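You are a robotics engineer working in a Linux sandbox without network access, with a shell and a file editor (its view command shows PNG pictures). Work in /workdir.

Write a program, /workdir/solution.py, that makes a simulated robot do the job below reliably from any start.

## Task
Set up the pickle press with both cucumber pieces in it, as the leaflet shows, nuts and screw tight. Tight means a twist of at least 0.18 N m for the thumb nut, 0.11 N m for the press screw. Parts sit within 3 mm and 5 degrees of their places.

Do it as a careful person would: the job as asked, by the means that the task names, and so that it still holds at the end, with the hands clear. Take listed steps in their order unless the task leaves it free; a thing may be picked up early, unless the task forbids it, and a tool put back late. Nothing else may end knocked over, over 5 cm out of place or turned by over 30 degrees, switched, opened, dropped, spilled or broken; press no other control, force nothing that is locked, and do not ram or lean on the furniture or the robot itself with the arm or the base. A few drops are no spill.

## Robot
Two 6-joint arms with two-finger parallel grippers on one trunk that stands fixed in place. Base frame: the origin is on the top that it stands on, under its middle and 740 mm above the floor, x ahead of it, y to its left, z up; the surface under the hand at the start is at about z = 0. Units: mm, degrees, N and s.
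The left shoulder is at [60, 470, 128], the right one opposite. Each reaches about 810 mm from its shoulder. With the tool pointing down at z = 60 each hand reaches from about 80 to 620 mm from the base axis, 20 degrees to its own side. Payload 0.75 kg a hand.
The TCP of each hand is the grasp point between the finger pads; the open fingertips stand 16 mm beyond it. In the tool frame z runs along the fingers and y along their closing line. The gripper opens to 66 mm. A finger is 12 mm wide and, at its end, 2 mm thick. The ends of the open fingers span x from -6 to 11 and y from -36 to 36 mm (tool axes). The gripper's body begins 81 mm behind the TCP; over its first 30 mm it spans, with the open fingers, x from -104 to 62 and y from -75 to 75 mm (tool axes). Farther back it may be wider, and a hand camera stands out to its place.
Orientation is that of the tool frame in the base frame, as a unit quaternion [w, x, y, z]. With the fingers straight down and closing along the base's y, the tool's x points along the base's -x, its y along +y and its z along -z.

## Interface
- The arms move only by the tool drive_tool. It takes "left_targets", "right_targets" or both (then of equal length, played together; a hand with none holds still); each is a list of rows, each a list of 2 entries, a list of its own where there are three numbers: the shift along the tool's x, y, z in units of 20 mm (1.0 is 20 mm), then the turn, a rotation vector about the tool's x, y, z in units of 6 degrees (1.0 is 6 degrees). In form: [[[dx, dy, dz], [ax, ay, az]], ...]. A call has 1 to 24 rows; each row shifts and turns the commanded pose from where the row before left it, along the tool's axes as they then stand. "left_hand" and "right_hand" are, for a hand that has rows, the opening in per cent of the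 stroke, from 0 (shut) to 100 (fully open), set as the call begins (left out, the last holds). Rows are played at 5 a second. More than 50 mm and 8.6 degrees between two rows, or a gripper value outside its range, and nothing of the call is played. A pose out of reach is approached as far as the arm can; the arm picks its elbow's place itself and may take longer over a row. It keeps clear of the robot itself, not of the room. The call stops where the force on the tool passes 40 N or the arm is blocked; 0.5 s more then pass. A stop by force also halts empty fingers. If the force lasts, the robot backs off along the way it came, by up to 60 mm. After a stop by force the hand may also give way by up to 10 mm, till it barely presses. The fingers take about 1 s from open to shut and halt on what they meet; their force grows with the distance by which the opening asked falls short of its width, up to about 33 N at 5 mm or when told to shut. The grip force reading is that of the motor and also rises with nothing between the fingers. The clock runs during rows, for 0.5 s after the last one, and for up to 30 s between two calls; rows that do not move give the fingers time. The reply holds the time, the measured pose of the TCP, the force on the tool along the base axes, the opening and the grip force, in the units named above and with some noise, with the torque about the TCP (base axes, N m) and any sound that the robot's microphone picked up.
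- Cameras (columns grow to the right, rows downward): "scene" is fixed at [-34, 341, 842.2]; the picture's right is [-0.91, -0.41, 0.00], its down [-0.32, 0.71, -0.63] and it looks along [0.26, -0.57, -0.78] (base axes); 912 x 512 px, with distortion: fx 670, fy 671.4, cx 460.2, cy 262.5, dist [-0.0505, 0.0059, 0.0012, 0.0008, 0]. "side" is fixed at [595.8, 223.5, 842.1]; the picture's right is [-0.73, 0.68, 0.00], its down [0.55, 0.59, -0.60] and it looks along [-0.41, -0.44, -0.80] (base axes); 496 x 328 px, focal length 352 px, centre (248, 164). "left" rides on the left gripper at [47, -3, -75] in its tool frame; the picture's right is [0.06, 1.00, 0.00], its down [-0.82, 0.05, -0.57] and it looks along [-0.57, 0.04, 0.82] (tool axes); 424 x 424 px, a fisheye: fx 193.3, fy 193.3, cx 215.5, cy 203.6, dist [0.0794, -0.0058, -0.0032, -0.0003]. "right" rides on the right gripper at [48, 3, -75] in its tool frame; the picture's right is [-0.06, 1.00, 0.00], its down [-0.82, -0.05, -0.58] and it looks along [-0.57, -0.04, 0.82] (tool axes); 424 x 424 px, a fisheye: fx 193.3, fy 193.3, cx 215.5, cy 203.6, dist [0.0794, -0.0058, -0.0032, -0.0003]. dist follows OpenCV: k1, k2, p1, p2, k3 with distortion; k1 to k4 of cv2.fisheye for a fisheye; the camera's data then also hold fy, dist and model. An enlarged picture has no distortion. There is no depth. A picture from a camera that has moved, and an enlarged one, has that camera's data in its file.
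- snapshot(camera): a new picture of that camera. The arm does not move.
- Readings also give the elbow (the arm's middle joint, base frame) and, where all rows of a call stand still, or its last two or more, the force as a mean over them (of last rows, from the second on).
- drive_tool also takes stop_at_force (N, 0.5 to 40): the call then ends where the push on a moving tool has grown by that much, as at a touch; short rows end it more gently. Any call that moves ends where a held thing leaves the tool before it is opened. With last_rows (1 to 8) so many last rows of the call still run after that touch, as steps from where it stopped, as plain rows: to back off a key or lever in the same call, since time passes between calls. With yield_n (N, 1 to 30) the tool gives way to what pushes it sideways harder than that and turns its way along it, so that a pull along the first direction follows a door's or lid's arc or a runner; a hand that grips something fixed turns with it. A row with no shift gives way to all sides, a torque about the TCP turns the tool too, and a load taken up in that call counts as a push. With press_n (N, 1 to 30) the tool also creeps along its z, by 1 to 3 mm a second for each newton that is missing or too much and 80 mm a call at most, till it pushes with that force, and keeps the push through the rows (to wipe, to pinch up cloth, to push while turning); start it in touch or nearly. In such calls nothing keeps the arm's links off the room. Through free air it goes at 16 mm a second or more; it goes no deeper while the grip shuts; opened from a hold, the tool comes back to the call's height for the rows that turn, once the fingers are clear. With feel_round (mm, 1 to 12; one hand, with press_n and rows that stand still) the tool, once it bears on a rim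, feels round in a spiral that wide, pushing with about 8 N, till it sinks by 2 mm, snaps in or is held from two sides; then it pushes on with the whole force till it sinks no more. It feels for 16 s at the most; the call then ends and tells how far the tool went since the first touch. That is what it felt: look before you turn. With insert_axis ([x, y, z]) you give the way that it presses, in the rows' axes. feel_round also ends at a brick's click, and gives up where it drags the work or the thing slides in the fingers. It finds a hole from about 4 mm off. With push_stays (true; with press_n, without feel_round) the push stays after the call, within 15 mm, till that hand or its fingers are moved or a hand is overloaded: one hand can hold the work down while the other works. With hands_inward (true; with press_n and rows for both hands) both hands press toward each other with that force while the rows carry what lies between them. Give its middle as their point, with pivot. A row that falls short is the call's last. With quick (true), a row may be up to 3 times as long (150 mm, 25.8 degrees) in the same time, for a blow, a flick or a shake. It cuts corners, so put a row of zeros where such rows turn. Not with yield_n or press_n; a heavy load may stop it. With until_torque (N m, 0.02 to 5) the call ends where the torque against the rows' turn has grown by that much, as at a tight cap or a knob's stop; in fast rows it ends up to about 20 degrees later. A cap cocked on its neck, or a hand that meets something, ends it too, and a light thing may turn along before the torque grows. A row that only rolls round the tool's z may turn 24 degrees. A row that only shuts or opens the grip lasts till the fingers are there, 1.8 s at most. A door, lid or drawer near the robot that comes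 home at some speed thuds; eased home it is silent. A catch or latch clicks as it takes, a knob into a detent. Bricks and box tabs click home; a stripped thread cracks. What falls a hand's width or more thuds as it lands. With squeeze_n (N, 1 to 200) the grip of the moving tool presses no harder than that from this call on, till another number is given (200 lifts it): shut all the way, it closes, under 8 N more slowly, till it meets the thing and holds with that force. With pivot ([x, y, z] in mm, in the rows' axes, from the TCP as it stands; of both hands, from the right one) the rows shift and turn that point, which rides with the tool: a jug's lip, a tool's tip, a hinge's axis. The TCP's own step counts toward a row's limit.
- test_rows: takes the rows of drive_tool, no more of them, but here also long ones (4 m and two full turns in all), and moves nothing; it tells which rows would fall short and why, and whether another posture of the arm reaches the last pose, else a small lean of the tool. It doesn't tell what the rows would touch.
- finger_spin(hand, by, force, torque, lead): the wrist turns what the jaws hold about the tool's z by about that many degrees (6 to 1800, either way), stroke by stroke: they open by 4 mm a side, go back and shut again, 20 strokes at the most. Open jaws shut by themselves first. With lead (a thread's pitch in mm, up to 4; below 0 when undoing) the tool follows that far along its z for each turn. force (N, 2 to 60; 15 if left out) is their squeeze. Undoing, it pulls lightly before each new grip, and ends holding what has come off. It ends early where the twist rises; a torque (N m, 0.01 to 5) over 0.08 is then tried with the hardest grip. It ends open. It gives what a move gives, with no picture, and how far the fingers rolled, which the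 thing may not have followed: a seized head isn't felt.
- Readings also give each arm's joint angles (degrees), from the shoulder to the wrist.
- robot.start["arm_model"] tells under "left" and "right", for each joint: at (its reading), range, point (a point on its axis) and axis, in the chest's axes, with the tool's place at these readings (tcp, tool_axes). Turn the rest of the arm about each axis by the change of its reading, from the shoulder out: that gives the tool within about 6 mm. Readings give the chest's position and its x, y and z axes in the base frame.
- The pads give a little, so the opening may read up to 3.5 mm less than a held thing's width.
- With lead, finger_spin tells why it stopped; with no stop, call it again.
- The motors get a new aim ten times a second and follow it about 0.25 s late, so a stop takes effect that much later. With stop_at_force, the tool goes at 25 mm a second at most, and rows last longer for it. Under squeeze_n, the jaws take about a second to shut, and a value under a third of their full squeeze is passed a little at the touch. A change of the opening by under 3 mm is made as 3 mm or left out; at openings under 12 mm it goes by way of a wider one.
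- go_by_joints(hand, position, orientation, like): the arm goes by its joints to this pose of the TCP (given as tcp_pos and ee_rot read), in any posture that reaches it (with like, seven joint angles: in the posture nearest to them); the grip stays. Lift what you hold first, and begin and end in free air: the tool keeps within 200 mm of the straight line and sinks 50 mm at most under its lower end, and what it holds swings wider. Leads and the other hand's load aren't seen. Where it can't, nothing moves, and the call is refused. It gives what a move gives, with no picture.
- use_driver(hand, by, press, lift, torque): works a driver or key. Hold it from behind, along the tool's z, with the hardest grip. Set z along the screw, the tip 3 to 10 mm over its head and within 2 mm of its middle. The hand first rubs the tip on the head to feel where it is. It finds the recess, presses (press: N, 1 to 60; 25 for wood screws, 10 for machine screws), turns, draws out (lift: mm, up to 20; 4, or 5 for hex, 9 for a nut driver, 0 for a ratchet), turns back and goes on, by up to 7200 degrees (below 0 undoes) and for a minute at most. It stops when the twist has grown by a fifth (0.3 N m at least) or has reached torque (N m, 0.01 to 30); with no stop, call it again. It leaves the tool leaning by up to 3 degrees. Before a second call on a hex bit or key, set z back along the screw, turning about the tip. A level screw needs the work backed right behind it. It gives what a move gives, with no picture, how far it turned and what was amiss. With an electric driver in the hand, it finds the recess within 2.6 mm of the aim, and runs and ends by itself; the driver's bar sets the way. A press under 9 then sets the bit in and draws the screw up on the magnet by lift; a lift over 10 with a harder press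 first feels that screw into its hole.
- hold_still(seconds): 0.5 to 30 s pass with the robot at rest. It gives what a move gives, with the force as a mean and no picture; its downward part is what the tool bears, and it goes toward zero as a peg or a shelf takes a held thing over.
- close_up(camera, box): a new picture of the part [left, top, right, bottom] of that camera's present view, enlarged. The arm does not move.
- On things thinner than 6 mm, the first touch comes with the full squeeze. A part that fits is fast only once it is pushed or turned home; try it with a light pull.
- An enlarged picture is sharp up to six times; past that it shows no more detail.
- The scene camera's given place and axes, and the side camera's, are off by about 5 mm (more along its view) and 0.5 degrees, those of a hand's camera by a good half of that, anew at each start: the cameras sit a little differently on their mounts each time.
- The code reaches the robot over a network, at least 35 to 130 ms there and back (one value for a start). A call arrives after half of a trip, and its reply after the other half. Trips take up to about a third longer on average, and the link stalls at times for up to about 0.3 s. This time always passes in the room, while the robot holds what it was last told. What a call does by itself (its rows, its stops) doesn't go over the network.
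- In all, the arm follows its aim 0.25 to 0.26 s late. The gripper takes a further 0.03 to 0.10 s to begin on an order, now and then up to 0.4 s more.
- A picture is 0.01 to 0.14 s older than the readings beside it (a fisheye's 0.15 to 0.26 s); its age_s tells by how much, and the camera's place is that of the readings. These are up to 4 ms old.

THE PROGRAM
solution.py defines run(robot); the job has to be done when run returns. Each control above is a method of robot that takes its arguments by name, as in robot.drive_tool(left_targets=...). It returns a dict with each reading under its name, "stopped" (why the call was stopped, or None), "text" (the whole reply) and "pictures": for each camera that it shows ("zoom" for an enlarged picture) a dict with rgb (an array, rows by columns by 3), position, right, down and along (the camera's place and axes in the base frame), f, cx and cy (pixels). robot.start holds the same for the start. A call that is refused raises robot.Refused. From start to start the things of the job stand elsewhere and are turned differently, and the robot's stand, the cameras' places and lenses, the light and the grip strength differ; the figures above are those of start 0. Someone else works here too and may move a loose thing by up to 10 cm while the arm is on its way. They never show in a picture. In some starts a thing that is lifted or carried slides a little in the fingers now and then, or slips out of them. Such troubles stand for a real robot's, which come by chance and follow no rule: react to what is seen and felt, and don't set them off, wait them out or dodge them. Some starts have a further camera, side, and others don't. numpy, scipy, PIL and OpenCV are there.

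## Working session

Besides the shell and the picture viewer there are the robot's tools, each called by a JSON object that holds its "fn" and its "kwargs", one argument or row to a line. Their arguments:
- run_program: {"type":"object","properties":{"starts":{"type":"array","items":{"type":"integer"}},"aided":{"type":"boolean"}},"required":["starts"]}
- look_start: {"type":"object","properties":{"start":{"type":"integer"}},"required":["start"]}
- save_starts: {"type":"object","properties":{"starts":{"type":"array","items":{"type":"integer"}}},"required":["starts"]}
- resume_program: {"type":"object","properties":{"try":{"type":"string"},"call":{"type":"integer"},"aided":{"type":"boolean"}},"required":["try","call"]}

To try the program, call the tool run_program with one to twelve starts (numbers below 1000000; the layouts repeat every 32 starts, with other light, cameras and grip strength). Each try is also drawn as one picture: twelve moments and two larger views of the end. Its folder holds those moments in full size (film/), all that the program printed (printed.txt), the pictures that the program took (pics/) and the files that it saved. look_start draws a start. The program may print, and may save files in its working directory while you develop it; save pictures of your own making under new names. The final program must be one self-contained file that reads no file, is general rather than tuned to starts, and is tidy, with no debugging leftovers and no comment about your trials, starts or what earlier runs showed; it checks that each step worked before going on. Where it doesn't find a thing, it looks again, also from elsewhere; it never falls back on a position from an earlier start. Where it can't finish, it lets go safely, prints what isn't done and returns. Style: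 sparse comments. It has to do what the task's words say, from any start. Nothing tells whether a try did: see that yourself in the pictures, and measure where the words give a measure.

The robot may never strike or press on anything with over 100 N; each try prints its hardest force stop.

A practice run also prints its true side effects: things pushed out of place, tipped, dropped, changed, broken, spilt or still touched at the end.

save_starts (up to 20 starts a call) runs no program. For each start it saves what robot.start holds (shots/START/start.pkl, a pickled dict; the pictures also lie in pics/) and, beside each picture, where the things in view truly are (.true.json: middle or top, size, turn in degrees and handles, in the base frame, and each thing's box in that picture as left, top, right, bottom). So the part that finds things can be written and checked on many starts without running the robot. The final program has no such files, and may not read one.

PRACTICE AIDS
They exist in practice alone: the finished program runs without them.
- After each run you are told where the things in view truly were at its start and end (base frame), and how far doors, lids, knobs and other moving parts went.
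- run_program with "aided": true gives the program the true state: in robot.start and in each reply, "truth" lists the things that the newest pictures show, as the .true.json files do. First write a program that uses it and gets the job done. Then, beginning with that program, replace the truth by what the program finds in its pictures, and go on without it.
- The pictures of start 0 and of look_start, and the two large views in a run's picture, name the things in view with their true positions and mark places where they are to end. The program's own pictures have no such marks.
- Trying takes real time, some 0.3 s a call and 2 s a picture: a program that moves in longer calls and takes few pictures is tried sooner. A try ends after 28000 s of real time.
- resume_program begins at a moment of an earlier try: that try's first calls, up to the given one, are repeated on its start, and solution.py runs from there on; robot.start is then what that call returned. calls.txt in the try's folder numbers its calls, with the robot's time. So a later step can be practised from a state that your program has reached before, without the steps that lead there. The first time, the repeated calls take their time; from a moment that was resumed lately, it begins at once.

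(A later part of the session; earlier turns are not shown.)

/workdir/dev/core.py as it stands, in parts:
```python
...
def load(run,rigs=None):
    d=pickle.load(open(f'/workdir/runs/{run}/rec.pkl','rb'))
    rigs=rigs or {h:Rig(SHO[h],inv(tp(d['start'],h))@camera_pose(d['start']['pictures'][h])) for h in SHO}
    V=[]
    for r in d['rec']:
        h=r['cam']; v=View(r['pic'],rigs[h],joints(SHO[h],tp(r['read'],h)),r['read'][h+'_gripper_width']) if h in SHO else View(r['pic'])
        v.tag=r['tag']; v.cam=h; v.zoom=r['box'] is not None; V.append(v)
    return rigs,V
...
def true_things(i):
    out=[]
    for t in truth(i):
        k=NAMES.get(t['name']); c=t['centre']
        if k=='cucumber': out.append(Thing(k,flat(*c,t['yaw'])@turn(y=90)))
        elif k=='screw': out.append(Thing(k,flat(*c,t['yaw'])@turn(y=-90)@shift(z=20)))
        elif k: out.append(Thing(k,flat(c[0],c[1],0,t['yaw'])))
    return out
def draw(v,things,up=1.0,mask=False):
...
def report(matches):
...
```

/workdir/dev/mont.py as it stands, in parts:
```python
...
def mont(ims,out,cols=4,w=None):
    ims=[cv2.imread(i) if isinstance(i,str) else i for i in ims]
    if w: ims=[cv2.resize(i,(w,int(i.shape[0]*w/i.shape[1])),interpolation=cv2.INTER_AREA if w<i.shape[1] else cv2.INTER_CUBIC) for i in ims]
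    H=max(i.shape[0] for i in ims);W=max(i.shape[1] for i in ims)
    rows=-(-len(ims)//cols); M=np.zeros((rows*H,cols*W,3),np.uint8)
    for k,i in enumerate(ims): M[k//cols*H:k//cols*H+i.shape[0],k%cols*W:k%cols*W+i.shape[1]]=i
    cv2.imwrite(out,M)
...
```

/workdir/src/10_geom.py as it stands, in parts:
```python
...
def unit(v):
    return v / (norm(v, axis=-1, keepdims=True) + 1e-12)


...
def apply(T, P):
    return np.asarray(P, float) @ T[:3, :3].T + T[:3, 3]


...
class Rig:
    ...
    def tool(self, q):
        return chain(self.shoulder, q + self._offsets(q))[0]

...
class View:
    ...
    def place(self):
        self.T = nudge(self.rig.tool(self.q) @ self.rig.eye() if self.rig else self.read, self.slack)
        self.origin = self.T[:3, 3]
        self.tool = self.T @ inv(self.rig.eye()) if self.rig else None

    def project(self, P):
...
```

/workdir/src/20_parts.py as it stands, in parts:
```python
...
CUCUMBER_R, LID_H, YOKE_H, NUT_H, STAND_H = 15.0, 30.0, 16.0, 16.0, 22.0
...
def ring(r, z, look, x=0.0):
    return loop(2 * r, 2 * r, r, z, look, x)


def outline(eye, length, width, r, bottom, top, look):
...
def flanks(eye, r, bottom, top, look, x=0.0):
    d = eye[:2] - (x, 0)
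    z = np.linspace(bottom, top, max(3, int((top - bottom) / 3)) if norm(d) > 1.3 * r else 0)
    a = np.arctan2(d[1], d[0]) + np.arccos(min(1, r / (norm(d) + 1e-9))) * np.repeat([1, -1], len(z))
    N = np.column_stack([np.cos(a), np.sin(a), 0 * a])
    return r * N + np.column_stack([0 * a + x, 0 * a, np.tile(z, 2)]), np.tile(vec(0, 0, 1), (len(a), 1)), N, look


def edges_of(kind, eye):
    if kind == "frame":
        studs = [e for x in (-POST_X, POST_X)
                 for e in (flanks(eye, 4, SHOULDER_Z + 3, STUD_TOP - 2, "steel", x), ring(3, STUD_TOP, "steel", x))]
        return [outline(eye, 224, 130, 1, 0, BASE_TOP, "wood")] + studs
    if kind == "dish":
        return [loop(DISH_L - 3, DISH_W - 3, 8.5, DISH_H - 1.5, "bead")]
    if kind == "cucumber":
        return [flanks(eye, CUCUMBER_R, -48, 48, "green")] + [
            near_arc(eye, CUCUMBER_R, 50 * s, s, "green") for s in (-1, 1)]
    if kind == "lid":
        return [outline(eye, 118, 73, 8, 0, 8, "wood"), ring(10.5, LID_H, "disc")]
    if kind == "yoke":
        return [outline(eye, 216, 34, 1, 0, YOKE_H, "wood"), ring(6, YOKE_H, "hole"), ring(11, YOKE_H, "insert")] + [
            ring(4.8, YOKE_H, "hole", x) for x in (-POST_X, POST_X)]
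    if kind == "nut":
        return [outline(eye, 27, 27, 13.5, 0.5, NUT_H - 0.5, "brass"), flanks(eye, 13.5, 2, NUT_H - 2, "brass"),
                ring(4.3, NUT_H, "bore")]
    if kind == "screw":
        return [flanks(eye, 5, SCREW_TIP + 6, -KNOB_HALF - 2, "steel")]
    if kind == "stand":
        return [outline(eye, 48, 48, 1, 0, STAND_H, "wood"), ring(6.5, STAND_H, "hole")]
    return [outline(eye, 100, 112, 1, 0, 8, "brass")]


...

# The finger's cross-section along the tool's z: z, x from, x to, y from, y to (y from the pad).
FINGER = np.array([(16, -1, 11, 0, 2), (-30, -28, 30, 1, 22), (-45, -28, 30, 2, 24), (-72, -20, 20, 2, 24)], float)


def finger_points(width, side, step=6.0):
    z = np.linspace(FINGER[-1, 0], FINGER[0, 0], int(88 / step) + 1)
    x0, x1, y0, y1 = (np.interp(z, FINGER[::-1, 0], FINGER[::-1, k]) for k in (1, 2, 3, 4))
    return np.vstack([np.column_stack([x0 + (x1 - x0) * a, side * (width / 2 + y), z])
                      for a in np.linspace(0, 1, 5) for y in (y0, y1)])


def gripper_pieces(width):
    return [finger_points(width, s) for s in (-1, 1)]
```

```bash
cd /workdir && cat dev/core.py dev/lib0.py dev/mont.py dev/truth.py; cat solution.py; ls runs shots/0 shots/0/*
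```

```text
import glob,pickle,sys,time
sys.path.insert(0,'/workdir/dev')
for _f in sorted(glob.glob('/workdir/src/*.py')): exec(compile(open(_f).read(),_f,'exec'))
from mont import mont
from truth import truth
np.set_printoptions(precision=2,suppress=True,linewidth=170)
SHO={'left':vec(60,470,128),'right':vec(60,-470,128)}
def tp(r,h): q=r[h+'_ee_rot']; return pose(r[h+'_tcp_pos'],Rotation.from_quat([*q[1:],q[0]]).as_matrix())
def load(run,rigs=None):
    d=pickle.load(open(f'/workdir/runs/{run}/rec.pkl','rb'))
    rigs=rigs or {h:Rig(SHO[h],inv(tp(d['start'],h))@camera_pose(d['start']['pictures'][h])) for h in SHO}
    V=[]
    for r in d['rec']:
        h=r['cam']; v=View(r['pic'],rigs[h],joints(SHO[h],tp(r['read'],h)),r['read'][h+'_gripper_width']) if h in SHO else View(r['pic'])
        v.tag=r['tag']; v.cam=h; v.zoom=r['box'] is not None; V.append(v)
    return rigs,V
NAMES={'enamel dish':'dish','cucumber piece':'cucumber','drop lid':'lid','yoke bar':'yoke','thumb nut':'nut','press screw':'screw','bamboo board':'board','screw stand':'stand','press frame':'frame'}
def true_things(i):
    out=[]
    for t in truth(i):
        k=NAMES.get(t['name']); c=t['centre']
        if k=='cucumber': out.append(Thing(k,flat(*c,t['yaw'])@turn(y=90)))
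        elif k=='screw': out.append(Thing(k,flat(*c,t['yaw'])@turn(y=-90)@shift(z=20)))
        elif k: out.append(Thing(k,flat(c[0],c[1],0,t['yaw'])))
    return out
def draw(v,things,up=1.0,mask=False):
    im=cv2.resize(np.clip(v.rgb,0,255).astype(np.uint8)[...,::-1],None,fx=up,fy=up,interpolation=cv2.INTER_CUBIC)
    for t in things:
        for g in t.edges(v.origin):
            if len(g[0]):
                for u in v.project(apply(t.T,g[0])):
                    if abs(u).max()<3000: cv2.circle(im,(int(((u[0]+.5)*up-.5)*8),int(((u[1]+.5)*up-.5)*8)),7,(255,0,255),-1,cv2.LINE_AA,3)
    if mask:
        m=cv2.resize(v.finger_mask(0),im.shape[1::-1],interpolation=cv2.INTER_NEAREST); cv2.drawContours(im,cv2.findContours(m,cv2.RETR_LIST,cv2.CHAIN_APPROX_NONE)[0],-1,(0,255,255),1)
    return im
def report(matches):
    import collections; D=collections.defaultdict(list)
    for m in matches:
        r=-misses(m)/m['scale']
        for k in set(m['group']): s=(m['group']==k); D[(m['thing'].kind,k)].append((r[s&m['found']],s.sum()))
    for k in sorted(D):
        r=np.concatenate([x[0] for x in D[k]]); n=sum(x[1] for x in D[k])
        if len(r): print(k[0],int(k[1]),f'{len(r)}/{n} out {np.median(r):.2f} mad {np.median(abs(r-np.median(r))):.2f}')
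import numpy as np, cv2, pickle, time, sys, os
from scipy.spatial.transform import Rotation as Rot
A=np.array
def pose(r,h):
    q=r[h+'_ee_rot']; return np.array(r[h+'_tcp_pos'],float),Rot.from_quat([q[1],q[2],q[3],q[0]]).as_matrix()
def rv(v): return Rot.from_rotvec(np.radians(v)).as_matrix()
DOWN=np.diag([-1.,1,-1])
def down(yaw=0,pitch=0,roll=0): return rv([0,0,yaw])@DOWN@rv([0,pitch,0])@rv([roll,0,0])
class R0:
    def __init__(s,robot):
        s.r=robot; s.last=robot.start; s.cmd={h:pose(robot.start,h) for h in('left','right')}; s.rec=[]; s.f=open('log.txt','w')
    def log(s,*a): print(*a,file=s.f,flush=True)
    def show(s,tag,h='right'):
        r=s.last; s.log(tag,r['time'],r[h+'_tcp_pos'],r[h+'_ee_rot'],r[h+'_joint angles'],r[h+'_force'],r[h+'_gripper_width'],r['stopped'])
    def rows(s,h,p,R,step=40,ang=8):
        p0,R0=s.cmd[h]; w=Rot.from_matrix(R0.T@R).as_rotvec()
        n=int(max(1,np.ceil(np.linalg.norm(p-p0)/step),np.ceil(np.degrees(np.linalg.norm(w))/ang)))
        out=[];Rk=R0
        for k in range(n):
            out.append([list(Rk.T@(p-p0)/n/20),list(np.degrees(w)/n/6)]); Rk=Rk@Rot.from_rotvec(w/n).as_matrix()
        return out
    def go(s,h,p,R,step=40,grip=None,still=1,**k):
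        p=A(p,float); rows=s.rows(h,p,R,step)+[[[0,0,0],[0,0,0]]]*still
        if grip is not None: k[h+'_hand']=grip
        for i in range(0,len(rows),24):
            s.last=s.r.drive_tool(**{h+'_targets':rows[i:i+24]},**k)
        s.cmd[h]=(p,R)
        return s.last
    def snap(s,cam,box=None,tag=''):
        r=s.r.snapshot(camera=cam) if box is None else s.r.close_up(camera=cam,box=[int(b) for b in box])
        p=r['pictures'][cam if box is None else 'zoom']
        s.rec.append(dict(cam=cam,box=box,tag=tag,pic=p,read={k:v for k,v in s.last.items() if k!='pictures'},truth=r.get('truth')))
        return p
    def save(s): pickle.dump(dict(rec=s.rec,start=s.r.start),open('rec.pkl','wb'))
SH={'left':A([60,470,128.]),'right':A([60,-470,128.])}
def Ry(a): return rv([0,a,0])
def Rz(a): return rv([0,0,a])
def fk(h,q):
    R1=Rz(q[0]); R3=R1@Ry(q[1]+q[2]); R=R3@Rz(q[3])@Ry(q[4])@Rz(q[5])
    return SH[h]+R1@Ry(q[1])@[60,0,300]+R3@[0,0,300]+R@[0,0,199.7],R
def ik(h,p,R):
    w=p-199.7*R[:,2]-SH[h]; q1=np.degrees(np.arctan2(w[1],w[0])); r=np.hypot(w[0],w[1]); d2=r*r+w[2]**2; L=np.hypot(60,300)
    e=np.arccos(np.clip((d2-L*L-9e4)/(600*L),-1,1)); a=np.arctan2(r,w[2])-np.arctan2(300*np.sin(e),L+300*np.cos(e)); o=np.arctan2(60,300)
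    q2,q3=np.degrees([a-o,e+o]); M=(Rz(q1)@Ry(q2+q3)).T@R
    return A([q1,q2,q3,*np.degrees([np.arctan2(M[1,2],M[0,2]),np.arccos(M[2,2]),np.arctan2(M[2,1],-M[2,0])])])
import sys,cv2,numpy as np
def mont(ims,out,cols=4,w=None):
    ims=[cv2.imread(i) if isinstance(i,str) else i for i in ims]
    if w: ims=[cv2.resize(i,(w,int(i.shape[0]*w/i.shape[1])),interpolation=cv2.INTER_AREA if w<i.shape[1] else cv2.INTER_CUBIC) for i in ims]
    H=max(i.shape[0] for i in ims);W=max(i.shape[1] for i in ims)
    rows=-(-len(ims)//cols); M=np.zeros((rows*H,cols*W,3),np.uint8)
    for k,i in enumerate(ims): M[k//cols*H:k//cols*H+i.shape[0],k%cols*W:k%cols*W+i.shape[1]]=i
    cv2.imwrite(out,M)
if __name__=='__main__': mont(sys.argv[3:],'/tmp/a.png',int(sys.argv[1]),int(sys.argv[2]) or None)
import json,glob,numpy as np
def truth(i):
    th={}
    for f in glob.glob(f'/workdir/shots/{i%32}/pics/*.true.json'):
        for t in json.load(open(f))['things']: th[(t['name'],tuple(t['centre']))]=t
    return list(th.values())
if __name__=='__main__':
    for i in range(32):
        T=truth(i); g=lambda n:[t for t in T if t['name']==n]
        f=np.array(g('press frame')[0]['centre'][:2])
        print(i,f,[((np.array(t['centre'][:2])-f).tolist(),t['yaw']) for t in g('leaflet') if t['centre'][1]<300],[t['centre'][:2] for t in g('new cartridge')],[(t['centre'][:2],t['yaw']) for t in g('bamboo board')])
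import sys; sys.path.insert(0,'/workdir/dev')
from lib0 import *
from vis0 import Cam
def run(robot):
    s=R0(robot)
    def zoom(cam,P,half,tag):
        c=Cam(s.snap(cam,tag='raw') if cam in('left','right') else robot.start['pictures'][cam]); u,v=c.proj(P)
        if cam=='right': u+=0
        s.snap(cam,[u-half,v-half,u+half,v+half],tag=tag)
    s.go('left',[270,400,330],down(0),still=0)
    for P,t in (([395,-80,100],'post'),([395,-170,20],'rim'),([388,-335,21],'screw'),([412,57,25],'dish'),([370,-448,15],'lid'),([160,-330,8],'nuts')):
        zoom('scene',A(P,float),60 if t in('rim','dish') else 42,t)
    h='right'
    s.go(h,[440,-335,150],down(0),still=4); zoom(h,A([388,-335,21.]),45,'screw')
    s.go(h,[395,-270,180],down(90),still=4); zoom(h,A([395,-260,110.]),45,'post')
    s.go(h,[395,-150,150],down(90),still=4); zoom(h,A([395,-170,20.]),85,'rim')
    s.go(h,[310,-195,150],down(0),still=0); s.go(h,[290,-285,80],down(0),still=4); zoom(h,A([280,-285,16.]),35,'yhole');zoom(h,A([300,-348,22.]),35,'stand')
    s.go(h,[290,-195,80],down(0),still=4); zoom(h,A([269,-195,16.]),35,'ycentre')
    s.go(h,[190,-303,70],down(0),still=4); zoom(h,A([164,-303,16.]),40,'nut')
    s.go(h,[300,-400,250],down(0),still=0)
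    h='left'
    s.go(h,[400,100,200],down(0),still=0);s.go(h,[420,80,130],down(0),still=4); zoom(h,A([412,57,50.]),100,'dish')
    s.go(h,[400,100,220],down(0),still=0)
    s.save()
shots/0/start.pkl

runs:
004_start0
005_start0
006_start0
007_start0
008_start33
008_start35
008_start41
008_start43
008_start46
008_start51
009_start0

shots/0:
pics
start.pkl

shots/0/pics:
000_left.json
000_left.png
000_left.true.json
000_right.json
000_right.png
000_right.true.json
000_scene.json
000_scene.png
000_scene.true.json
000_side.json
000_side.png
000_side.true.json
```

View /workdir/start0/pics/000_scene.png

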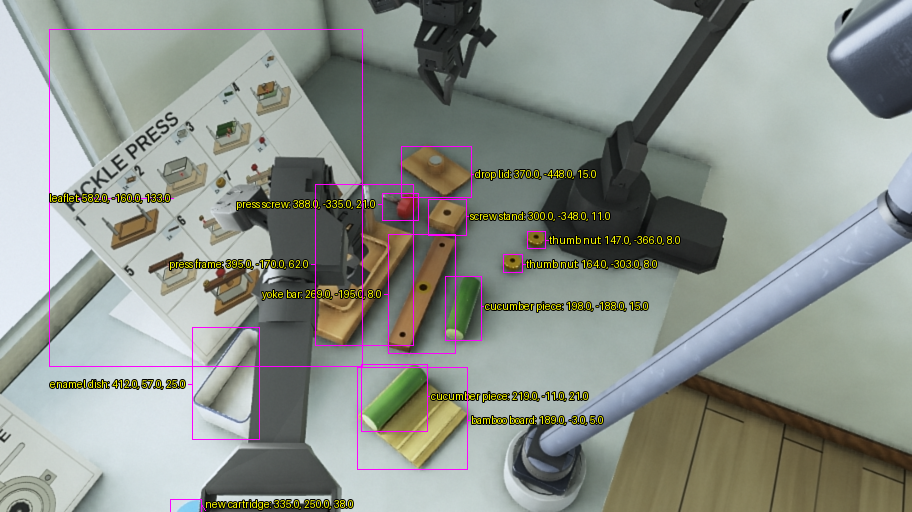

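```bash
cd /workdir && cat > /tmp/t.py <<'E'
import sys; sys.path.insert(0,'/workdir/dev')
from core import *
rigs,V=load('008_start33')
print([(v.cam,v.tag,v.zoom) for v in V])
mont([np.clip(v.rgb,0,255).astype(np.uint8)[...,::-1] for v in V if v.cam in('left','right')],'/tmp/a.png',5,330)
for v in V:
    if v.rig: print(v.cam,v.tag,v.tool[:3,3],v.tool[:3,2],v.tool[:3,0])
E
python3 /tmp/t.py; cat shots/0/pics/000_scene.true.json | head -c 2500
```

```text
[('scene', '', False), ('side', '', False), ('right', '', False), ('right', '', False), ('right', '', False), ('right', '', False), ('right', '', False), ('right', '', False), ('right', '', False), ('right', 'fing', True), ('left', '', False), ('left', '', False), ('left', '', False), ('left', '', False), ('left', '', False), ('left', 'fing', True)]
right  [ 326.7 -399.3  275.8] [ 0.01  0.   -1.  ] [-1.    0.   -0.01]
right  [ 198.5 -261.3  267.6] [ 0.01 -0.01 -1.  ] [-1.   -0.   -0.01]
right  [ 200.4 -132.5  236.9] [-0.24 -0.01 -0.97] [-0.97  0.01  0.24]
right  [ 299.9 -166.6  243.2] [-0.   -0.02 -1.  ] [-0.5  -0.86  0.02]
right  [ 357.1 -220.9  239. ] [-0.12  0.21 -0.97] [ 0.48 -0.84 -0.24]
right  [ 378.1 -250.1  250.7] [ 0.01 -0.   -1.  ] [-1.   -0.01 -0.01]
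right  [ 300.9 -327.9  237.2] [-0.01 -0.02 -1.  ] [-0.5   0.86 -0.01]
right fing [ 262.3 -337.8  324.6] [-0.01 -0.02 -1.  ] [-1.    0.    0.01]
left  [357.  222.5 273.3] [-0.   -0.01 -1.  ] [-1.  0.  0.]
left  [210.5 196.5 256. ] [-0.    0.01 -1.  ] [-1.  0.  0.]
left  [209.3 102.8 232.7] [ 0.01 -0.   -1.  ] [-0.51  0.86 -0.01]
left  [300.8 128.5 233.5] [-0.05 -0.24 -0.97] [ 0.17  0.95 -0.25]
left  [298.6 131.  243.3] [-0.25 -0.   -0.97] [-0.97  0.01  0.25]
left fing [264.1 336.  330.5] [-0.   -0.01 -1.  ] [-1.  0.  0.]
{"time_s": 0.0, "things": [{"name": "enamel dish", "centre": [412.0, 57.0, 25.0], "size": [130.0, 85.0, 50.0], "yaw": 92.0, "tilt": 0, "foot_top_z": [0.0, 50.0], "box": [192, 327, 259, 439]}, {"name": "cucumber piece", "centre": [198.0, -188.0, 15.0], "size": [100.0, 30.0, 30.0], "yaw": -81.0, "tilt": 0, "foot_top_z": [0.0, 30.0], "box": [445, 276, 481, 340]}, {"name": "cucumber piece", "centre": [219.0, -11.0, 21.0], "size": [100.0, 30.0, 30.0], "yaw": -105.0, "tilt": 0, "foot_top_z": [6.0, 36.0], "box": [361, 364, 427, 431]}, {"name": "drop lid", "centre": [370.0, -448.0, 15.0], "size": [118.0, 73.0, 30.0], "yaw": 161.0, "tilt": 0, "foot_top_z": [0.0, 30.0], "box": [401, 146, 471, 197]}, {"name": "yoke bar", "centre": [269.0, -195.0, 8.0], "size": [216.0, 34.0, 16.0], "yaw": -83.0, "tilt": 0, "foot_top_z": [0.0, 16.0], "box": [388, 234, 455, 353]}, {"name": "thumb nut", "centre": [164.0, -303.0, 8.0], "size": [28.0, 27.0, 16.0], "yaw": -12.0, "tilt": 0, "foot_top_z": [0.0, 16.0], "box": [503, 254, 522, 272]}, {"name": "thumb nut", "centre": [147.0, -366.0, 8.0], "size": [28.0, 27.0, 16.0], "yaw": 79.0, "tilt": 0, "foot_top_z": [0.0, 16.0], "box": [527, 231, 545, 248]}, {"name": "press screw", "centre": [388.0, -335.0, 21.0], "size": [42.0, 42.0, 60.0],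 "yaw": -5.0, "tilt": 90, "foot_top_z": [0.0, 42.0], "box": [382, 193, 418, 220]}, {"name": "bamboo board", "centre": [189.0, -3.0, 5.0], "size": [100.0, 112.0, 9.0], "yaw": -105.0, "tilt": 0, "foot_top_z": [0.0, 9.0], "box": [357, 367, 467, 469]}, {"name": "screw stand", "centre": [300.0, -348.0, 11.0], "size": [48.0, 48.0, 22.0], "yaw": -90.0, "tilt": 0, "foot_top_z": [0.0, 22.0], "box": [428, 199, 466, 235]}, {"name": "press frame", "centre": [395.0, -170.0, 62.0], "size": [224.0, 130.0, 124.0], "yaw": -90.0, "tilt": 0, "foot_top_z": [0.0, 124.0], "box": [315, 184, 413, 345]}, {"name": "new cartridge", "centre": [335.0, 250.0, 38.0], "size": [54.0, 54.0, 75.0], "yaw": 90.0, "tilt": 0, "foot_top_z": [0.0, 75.0], "box": [170, 499, 201, 532]}, {"name": "leaflet", "centre": [582.0, -160.0, 133.0], "size": [420.0, 193.0, 265.0], "yaw": -92.0, "tilt": 0, "foot_top_z": [0.0, 265.0], "box": [49, 29, 362, 366]}, {"name": "lock knob", "centre": [355.0, 420.0, 159.0], "size": [34.0, 32.0, 18.0], "yaw": -90.0, "tilt": 0, "foot_top_z": [150.0, 168.0]}, {"name": "sealing collar", "centre": [355.0, 420.0, 116.0], "size": [38.0, 36.0, 18.0], "yaw": -90.0, "tilt": 0, "foot_top_z": [107.0, 125.0]}, {"name": "filter housin
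```

View /tmp/a.png

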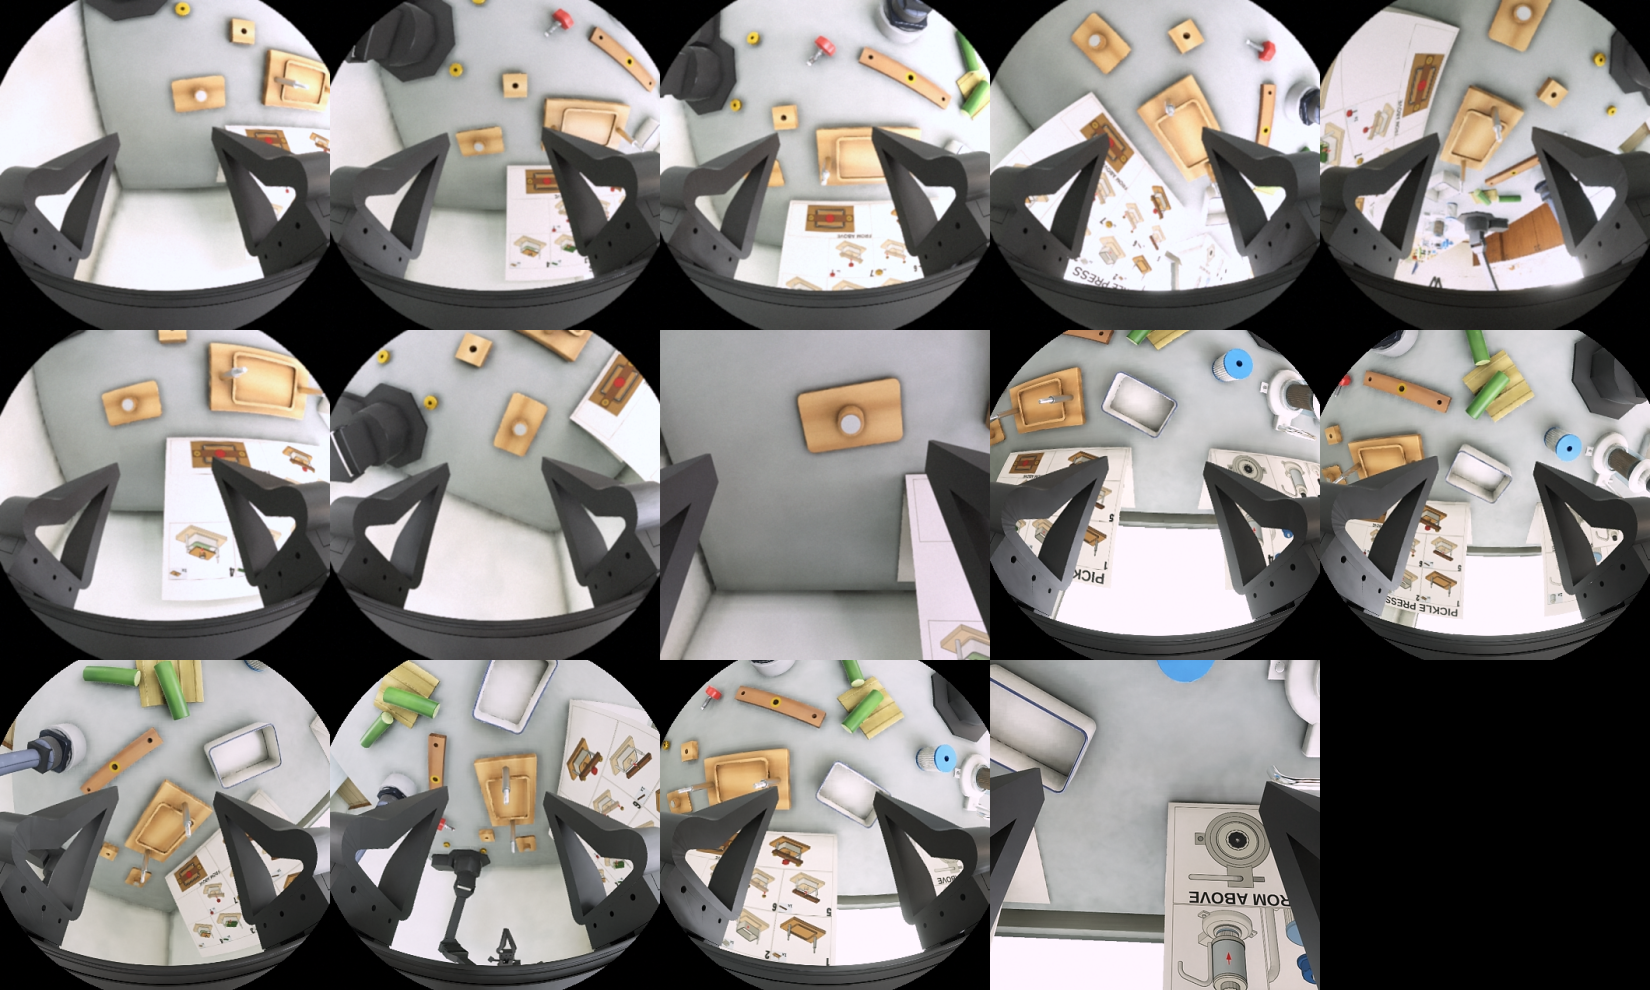

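```bash
cd /workdir && cat > /tmp/t.py <<'E'
import sys; sys.path.insert(0,'/workdir/dev')
from core import *
rigs,V=load('007_start0')
print([(i,v.cam,v.tag,v.zoom,round(v.width,1)) for i,v in enumerate(V)])
S=[v for v in V if v.cam=='right']
ims=[]
for v in S[:8]:
    im=(255*(np.clip(v.rgb,0,255)/255)**0.6).astype(np.uint8)[...,::-1]
    ims.append(im)
mont(ims,'/tmp/a.png',4,424)
E
python3 /tmp/t.py
```

```text
[(0, 'right', 'g100', False, 65.9), (1, 'right', 'g100', True, 65.9), (2, 'right', 'g60', False, 40.0), (3, 'right', 'g60', True, 40.0), (4, 'right', 'g30', False, 20.2), (5, 'right', 'g30', True, 20.2), (6, 'right', 'g0', False, 0.0), (7, 'right', 'g0', True, 0.0), (8, 'scene', 'grip', True, 0.0), (9, 'scene', 'grip', True, 0.0), (10, 'scene', 'grip', True, 0.0), (11, 'scene', 'grip', True, 0.0)]
```

View /tmp/a.png

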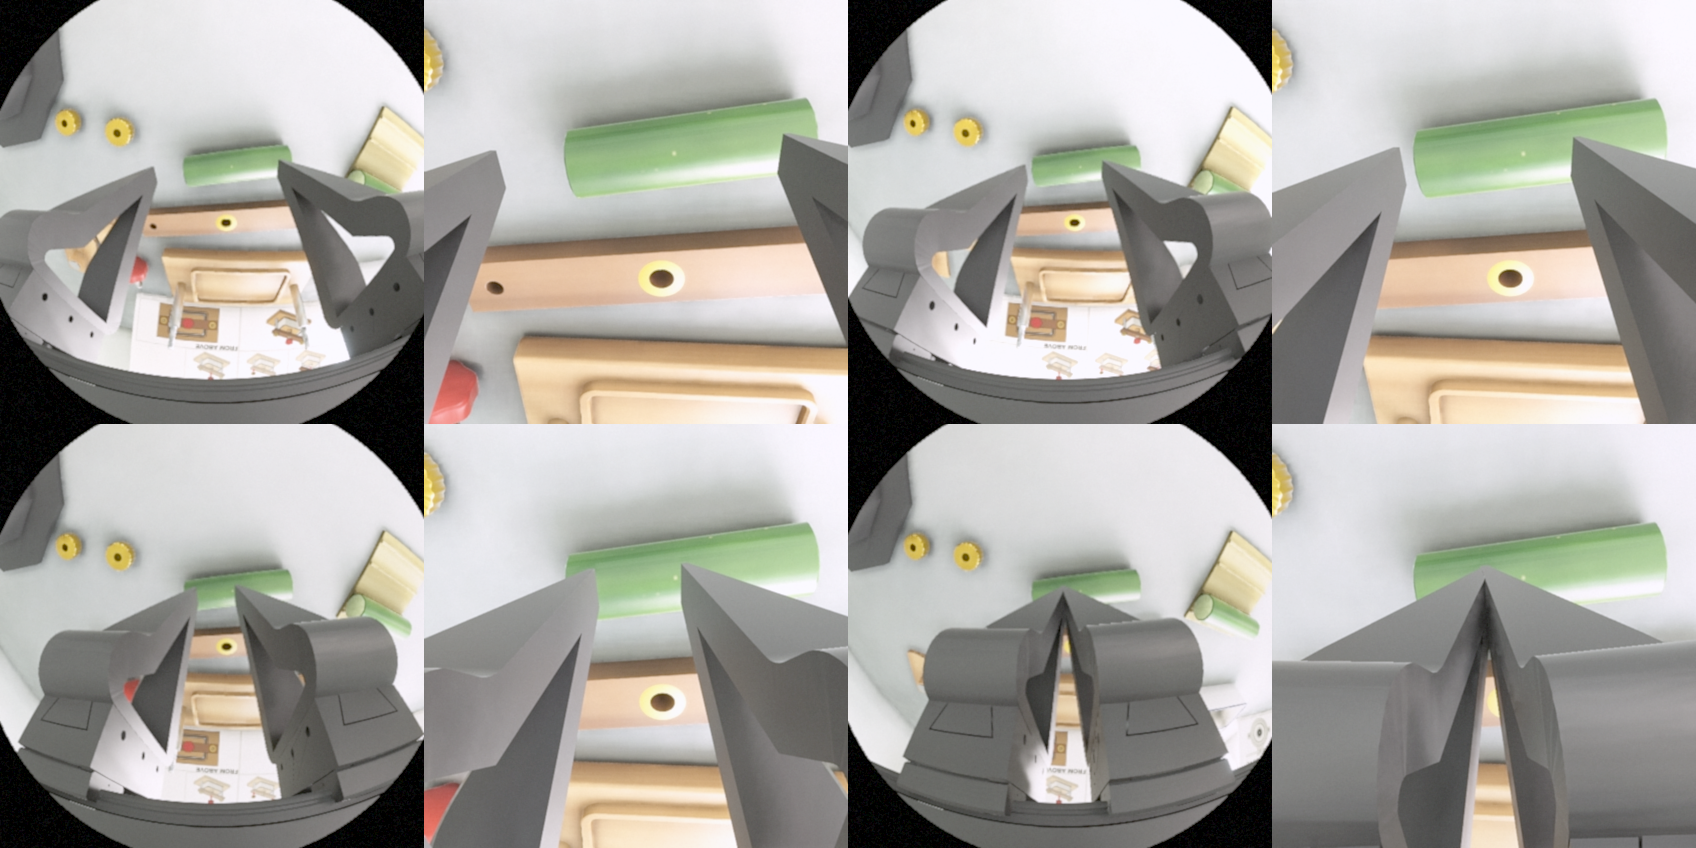

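```bash
cd /workdir && cat > /tmp/t.py <<'E'
import sys; sys.path.insert(0,'/workdir/dev')
from core import *
from scipy.optimize import least_squares
rigs,V=load('006_start0')
th=[t for t in true_things(0) if t.kind in('frame','lid','yoke','stand','nut')]
V=[v for v in V if v.rig and not v.zoom]
ms=fit(V,th,[25,15,8,4,2,1.5],th,slack=vec(.15,.15,.15,.06,.06,.06),calibrate=True)
print(rigs['right'].x,[ (t.kind,round(t.support,2)) for t in th])
pickle.dump(rigs['right'].x,open('/tmp/x0.pkl','wb'))
_,W=load('007_start0',rigs)
def tri(obs):
    # obs: (view index, side, u, v)
    def f(p):
        return np.concatenate([W[i].project(apply(W[i].tool,[p[0],s*(W[i].width/2+p[1]),p[2]]))-(u,v) for i,s,u,v in obs])
    r=least_squares(f,[0,0,0]); print(r.x,np.abs(r.fun).max().round(1))
print('tip near');tri([(1,-1,72,151),(1,1,361,133),(3,-1,127,148),(3,1,303,137),(5,-1,171,145),(5,1,259,140)])
print('tip far');tri([(1,-1,81,188),(1,1,354,172),(3,-1,134,184),(3,1,299,174),(5,1,258,177)])
print('hole apex');tri([(1,-1,47,213),(1,1,387,197),(3,-1,109,211),(3,1,324,199),(5,-1,157,208),(5,1,274,202)])
print('inner knee');tri([(0,-1,119,328),(0,1,329,322),(2,-1,149,343),(2,1,299,336)])
print('outer meets knuckle');tri([(0,-1,62,210),(0,1,376,196),(2,-1,82,207),(2,1,353,196),(4,-1,120,206),(4,1,308,197),(6,-1,141,205),(6,1,286,197)])
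print('knuckle outer top');tri([(2,-1,30,212),(2,1,403,196),(4,-1,58,208),(4,1,375,194),(6,-1,95,208),(6,1,335,196)])
print('knuckle outer bottom');tri([(2,-1,14,255),(2,1,423,243),(4,-1,40,265),(4,1,397,252),(6,-1,78,268),(6,1,355,258)])
print('base outer');tri([(4,-1,20,312),(4,1,421,295),(6,-1,56,338),(6,1,379,328)])
E
python3 /tmp/t.py
```

```text
[-0.2   0.53 -0.2   0.04  0.56 -3.75 -0.26 -0.84  1.19 -0.79 -2.85  0.29 -0.09 -0.1 ] [('lid', 0.94), ('yoke', 0.97), ('nut', 0.83), ('nut', 0.72), ('stand', 1.0), ('frame', 0.94)]
tip near
[ 9.02  0.16 14.53] 2.4
tip far
[-0.64  0.17 14.75] 1.8
hole apex
[ 2.6   2.03 -2.52] 1.3
inner knee
[-29.62   9.29 -56.11] 6.5
outer meets knuckle
[ 18.3   19.77 -34.65] 8.5
knuckle outer top
[ 28.77  23.92 -49.9 ] 4.0
knuckle outer bottom
[ 23.54  24.41 -60.86] 3.3
base outer
[ 22.65  23.27 -72.26] 12.0
```

```bash
cd /workdir && python3 - <<'E'
import re
p='src/20_parts.py'; s=open(p).read()
i=s.index("# The finger's cross-section")
s=s[:i]+'''# The finger's cross-section along the tool's z: z, x from, x to, y from, y to (y from the pad).
FINGER = np.array([(16, -1, 9.5, 0, 2), (-35, -22, 19, 6, 21), (-48, -27, 29, 8, 25), (-60, -31, 27, 9, 25),
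                   (-72, -22, 23, 10, 25)], float)


def finger_points(width, side, low=-72.0, high=16.0, step=6.0):
    z = np.linspace(low, high, int((high - low) / step) + 1)
    x0, x1, y0, y1 = (np.interp(z, FINGER[::-1, 0], FINGER[::-1, k]) for k in (1, 2, 3, 4))
    return np.vstack([np.column_stack([x0 + (x1 - x0) * a, side * (width / 2 + y), z])
                      for a in np.linspace(0, 1, 5) for y in (y0, y1)])


def gripper_pieces(width):
    rail = np.array([(x, y, z) for x, z in ((-22, -66), (22, -74)) for y in (-75, -30, 0, 30, 75)], float)
    return [finger_points(width, s, *span) for s in (-1, 1) for span in ((-35, 16), (-72, -36))] + [rail]


class Fingers(Thing):
    """The open fingers, whose outline shows where the camera sits on the hand."""

    def __init__(self, view):
        super().__init__("fingers", view.tool, [(1, 1, 0, 0, 1, 0, 0)])
        self.width, self.sigma = view.width, vec(4, 4, 4, 1e-3, 1e-3, 1e-3)

    def edges(self, origin):
        lines = (((8.5, 0.2, 16), (0, 0.2, 16), (0, -1, 0.5)), ((-1.4, 0.45, 14), (-17, 5.3, -24), (-1, -1, 0)),
                 ((9.4, 2.3, 14), (16, 14.8, -20), (1, 1, 0)))
        out = []
        for side, (a, b, n) in itertools.product((-1, 1), lines):
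            mirror = vec(1, side, 1)
            P = (np.linspace(a, b, 14) + (0, self.width / 2, 0)) * mirror
            out.append((P, np.tile(unit(P[1] - P[0]), (14, 1)), np.tile(unit(vec(*n)) * mirror, (14, 1)), "dark"))
        return out
'''
s=s.replace('ring(6, YOKE_H, "hole"), ring(11, YOKE_H, "insert")','ring(6.4, YOKE_H, "hole"), ring(12, YOKE_H, "insert")')
s=s.replace('outline(eye, 27, 27, 13.5, 0.5, NUT_H - 0.5, "brass"), flanks(eye, 13.5,','outline(eye, 27.6, 27.6, 13.8, 0.5, NUT_H - 0.5, "brass"), flanks(eye, 13.8,')
open(p,'w').write(s)
E
cat > /tmp/t.py <<'E'
import sys; sys.path.insert(0,'/workdir/dev')
from core import *
allm=[];ims=[];D=[]
for st in (33,35,41,43,46,51):
    rigs,V=load(f'008_start{st}')
    th=[t for t in true_things(st) if t.kind in('frame','lid','yoke','stand','nut')]
    U=[v for v in V if v.rig and not v.zoom]
    ms=fit(U,th,[30,20,12,6,3,1.5],th,slack=vec(.15,.15,.15,.06,.06,.06),calibrate=True)
    for v in V:
        if v.tag=='fing':
            v.place(); f=Fingers(v); m=fit([v],[f],[10,6,3,1.5,1]); allm+=m
            d=(inv(v.tool)@f.T)[:3,3]; D.append(d)
            print(st,v.cam,v.rig.x[8:],d,round(f.support,2),f.spread[:3])
            ims.append(draw(v,[f]))
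print(np.mean(D,0),np.std(D,0))
report(allm); mont(ims,'/tmp/a.png',4,424)
E
python3 /tmp/t.py
```

```text
33 right [ 3.02  1.94 -3.35  0.33  0.    0.01] [-0.72  0.41 -0.31] 0.89 [0.19 0.06 0.21]
33 left [-0.35  1.62 -1.43 -0.12 -0.03  0.09] [-0.88  0.26 -0.87] 0.94 [0.16 0.06 0.21]
35 right [ 0.3   3.67 -0.61  0.12 -0.06  0.04] [-0.34  0.44  0.84] 0.93 [0.18 0.07 0.21]
35 left [-2.51  0.47  4.6   0.03 -0.51  0.07] [-0.03  0.75 -1.56] 0.95 [0.16 0.06 0.18]
41 right [ 2.6  -1.04  3.32  0.03 -0.06 -0.02] [-0.26  0.02  1.02] 0.94 [0.2  0.07 0.2 ]
41 left [-0.17 -0.58 -3.    0.   -0.19 -0.02] [-0.81 -0.61  0.06] 0.94 [0.19 0.06 0.21]
43 right [ 2.04 -3.87 -2.74  0.33  0.05  0.06] [-0.78  0.09 -0.84] 0.98 [0.19 0.07 0.21]
43 left [ 0.91 -2.03 -1.18  0.37  0.24  0.13] [ 1.14 -2.32  1.77] 0.93 [0.14 0.07 0.2 ]
46 right [ 6.11  0.05 -2.23  0.12 -0.12 -0.04] [-0.18  0.46 -0.9 ] 0.93 [0.16 0.07 0.22]
46 left [ 0.09  1.05  1.33 -0.12 -0.1  -0.04] [-1.08  0.18 -0.78] 0.94 [0.2  0.07 0.2 ]
51 right [ 2.51 -3.35 -0.72  0.13  0.08  0.05] [-0.34  0.51  1.88] 0.95 [0.22 0.07 0.21]
51 left [-3.57 -2.28  3.19  0.28 -0.48 -0.04] [-0.69  1.   -1.08] 0.94 [0.17 0.06 0.19]
[-0.41  0.1  -0.06] [0.56 0.83 1.12]
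fingers 0 167/168 out -0.02 mad 0.03
fingers 1 150/162 out 0.08 mad 0.06
fingers 2 71/77 out 0.56 mad 0.18
fingers 3 168/168 out -0.01 mad 0.02
fingers 4 148/153 out 0.07 mad 0.08
fingers 5 60/68 out 0.48 mad 0.16
```

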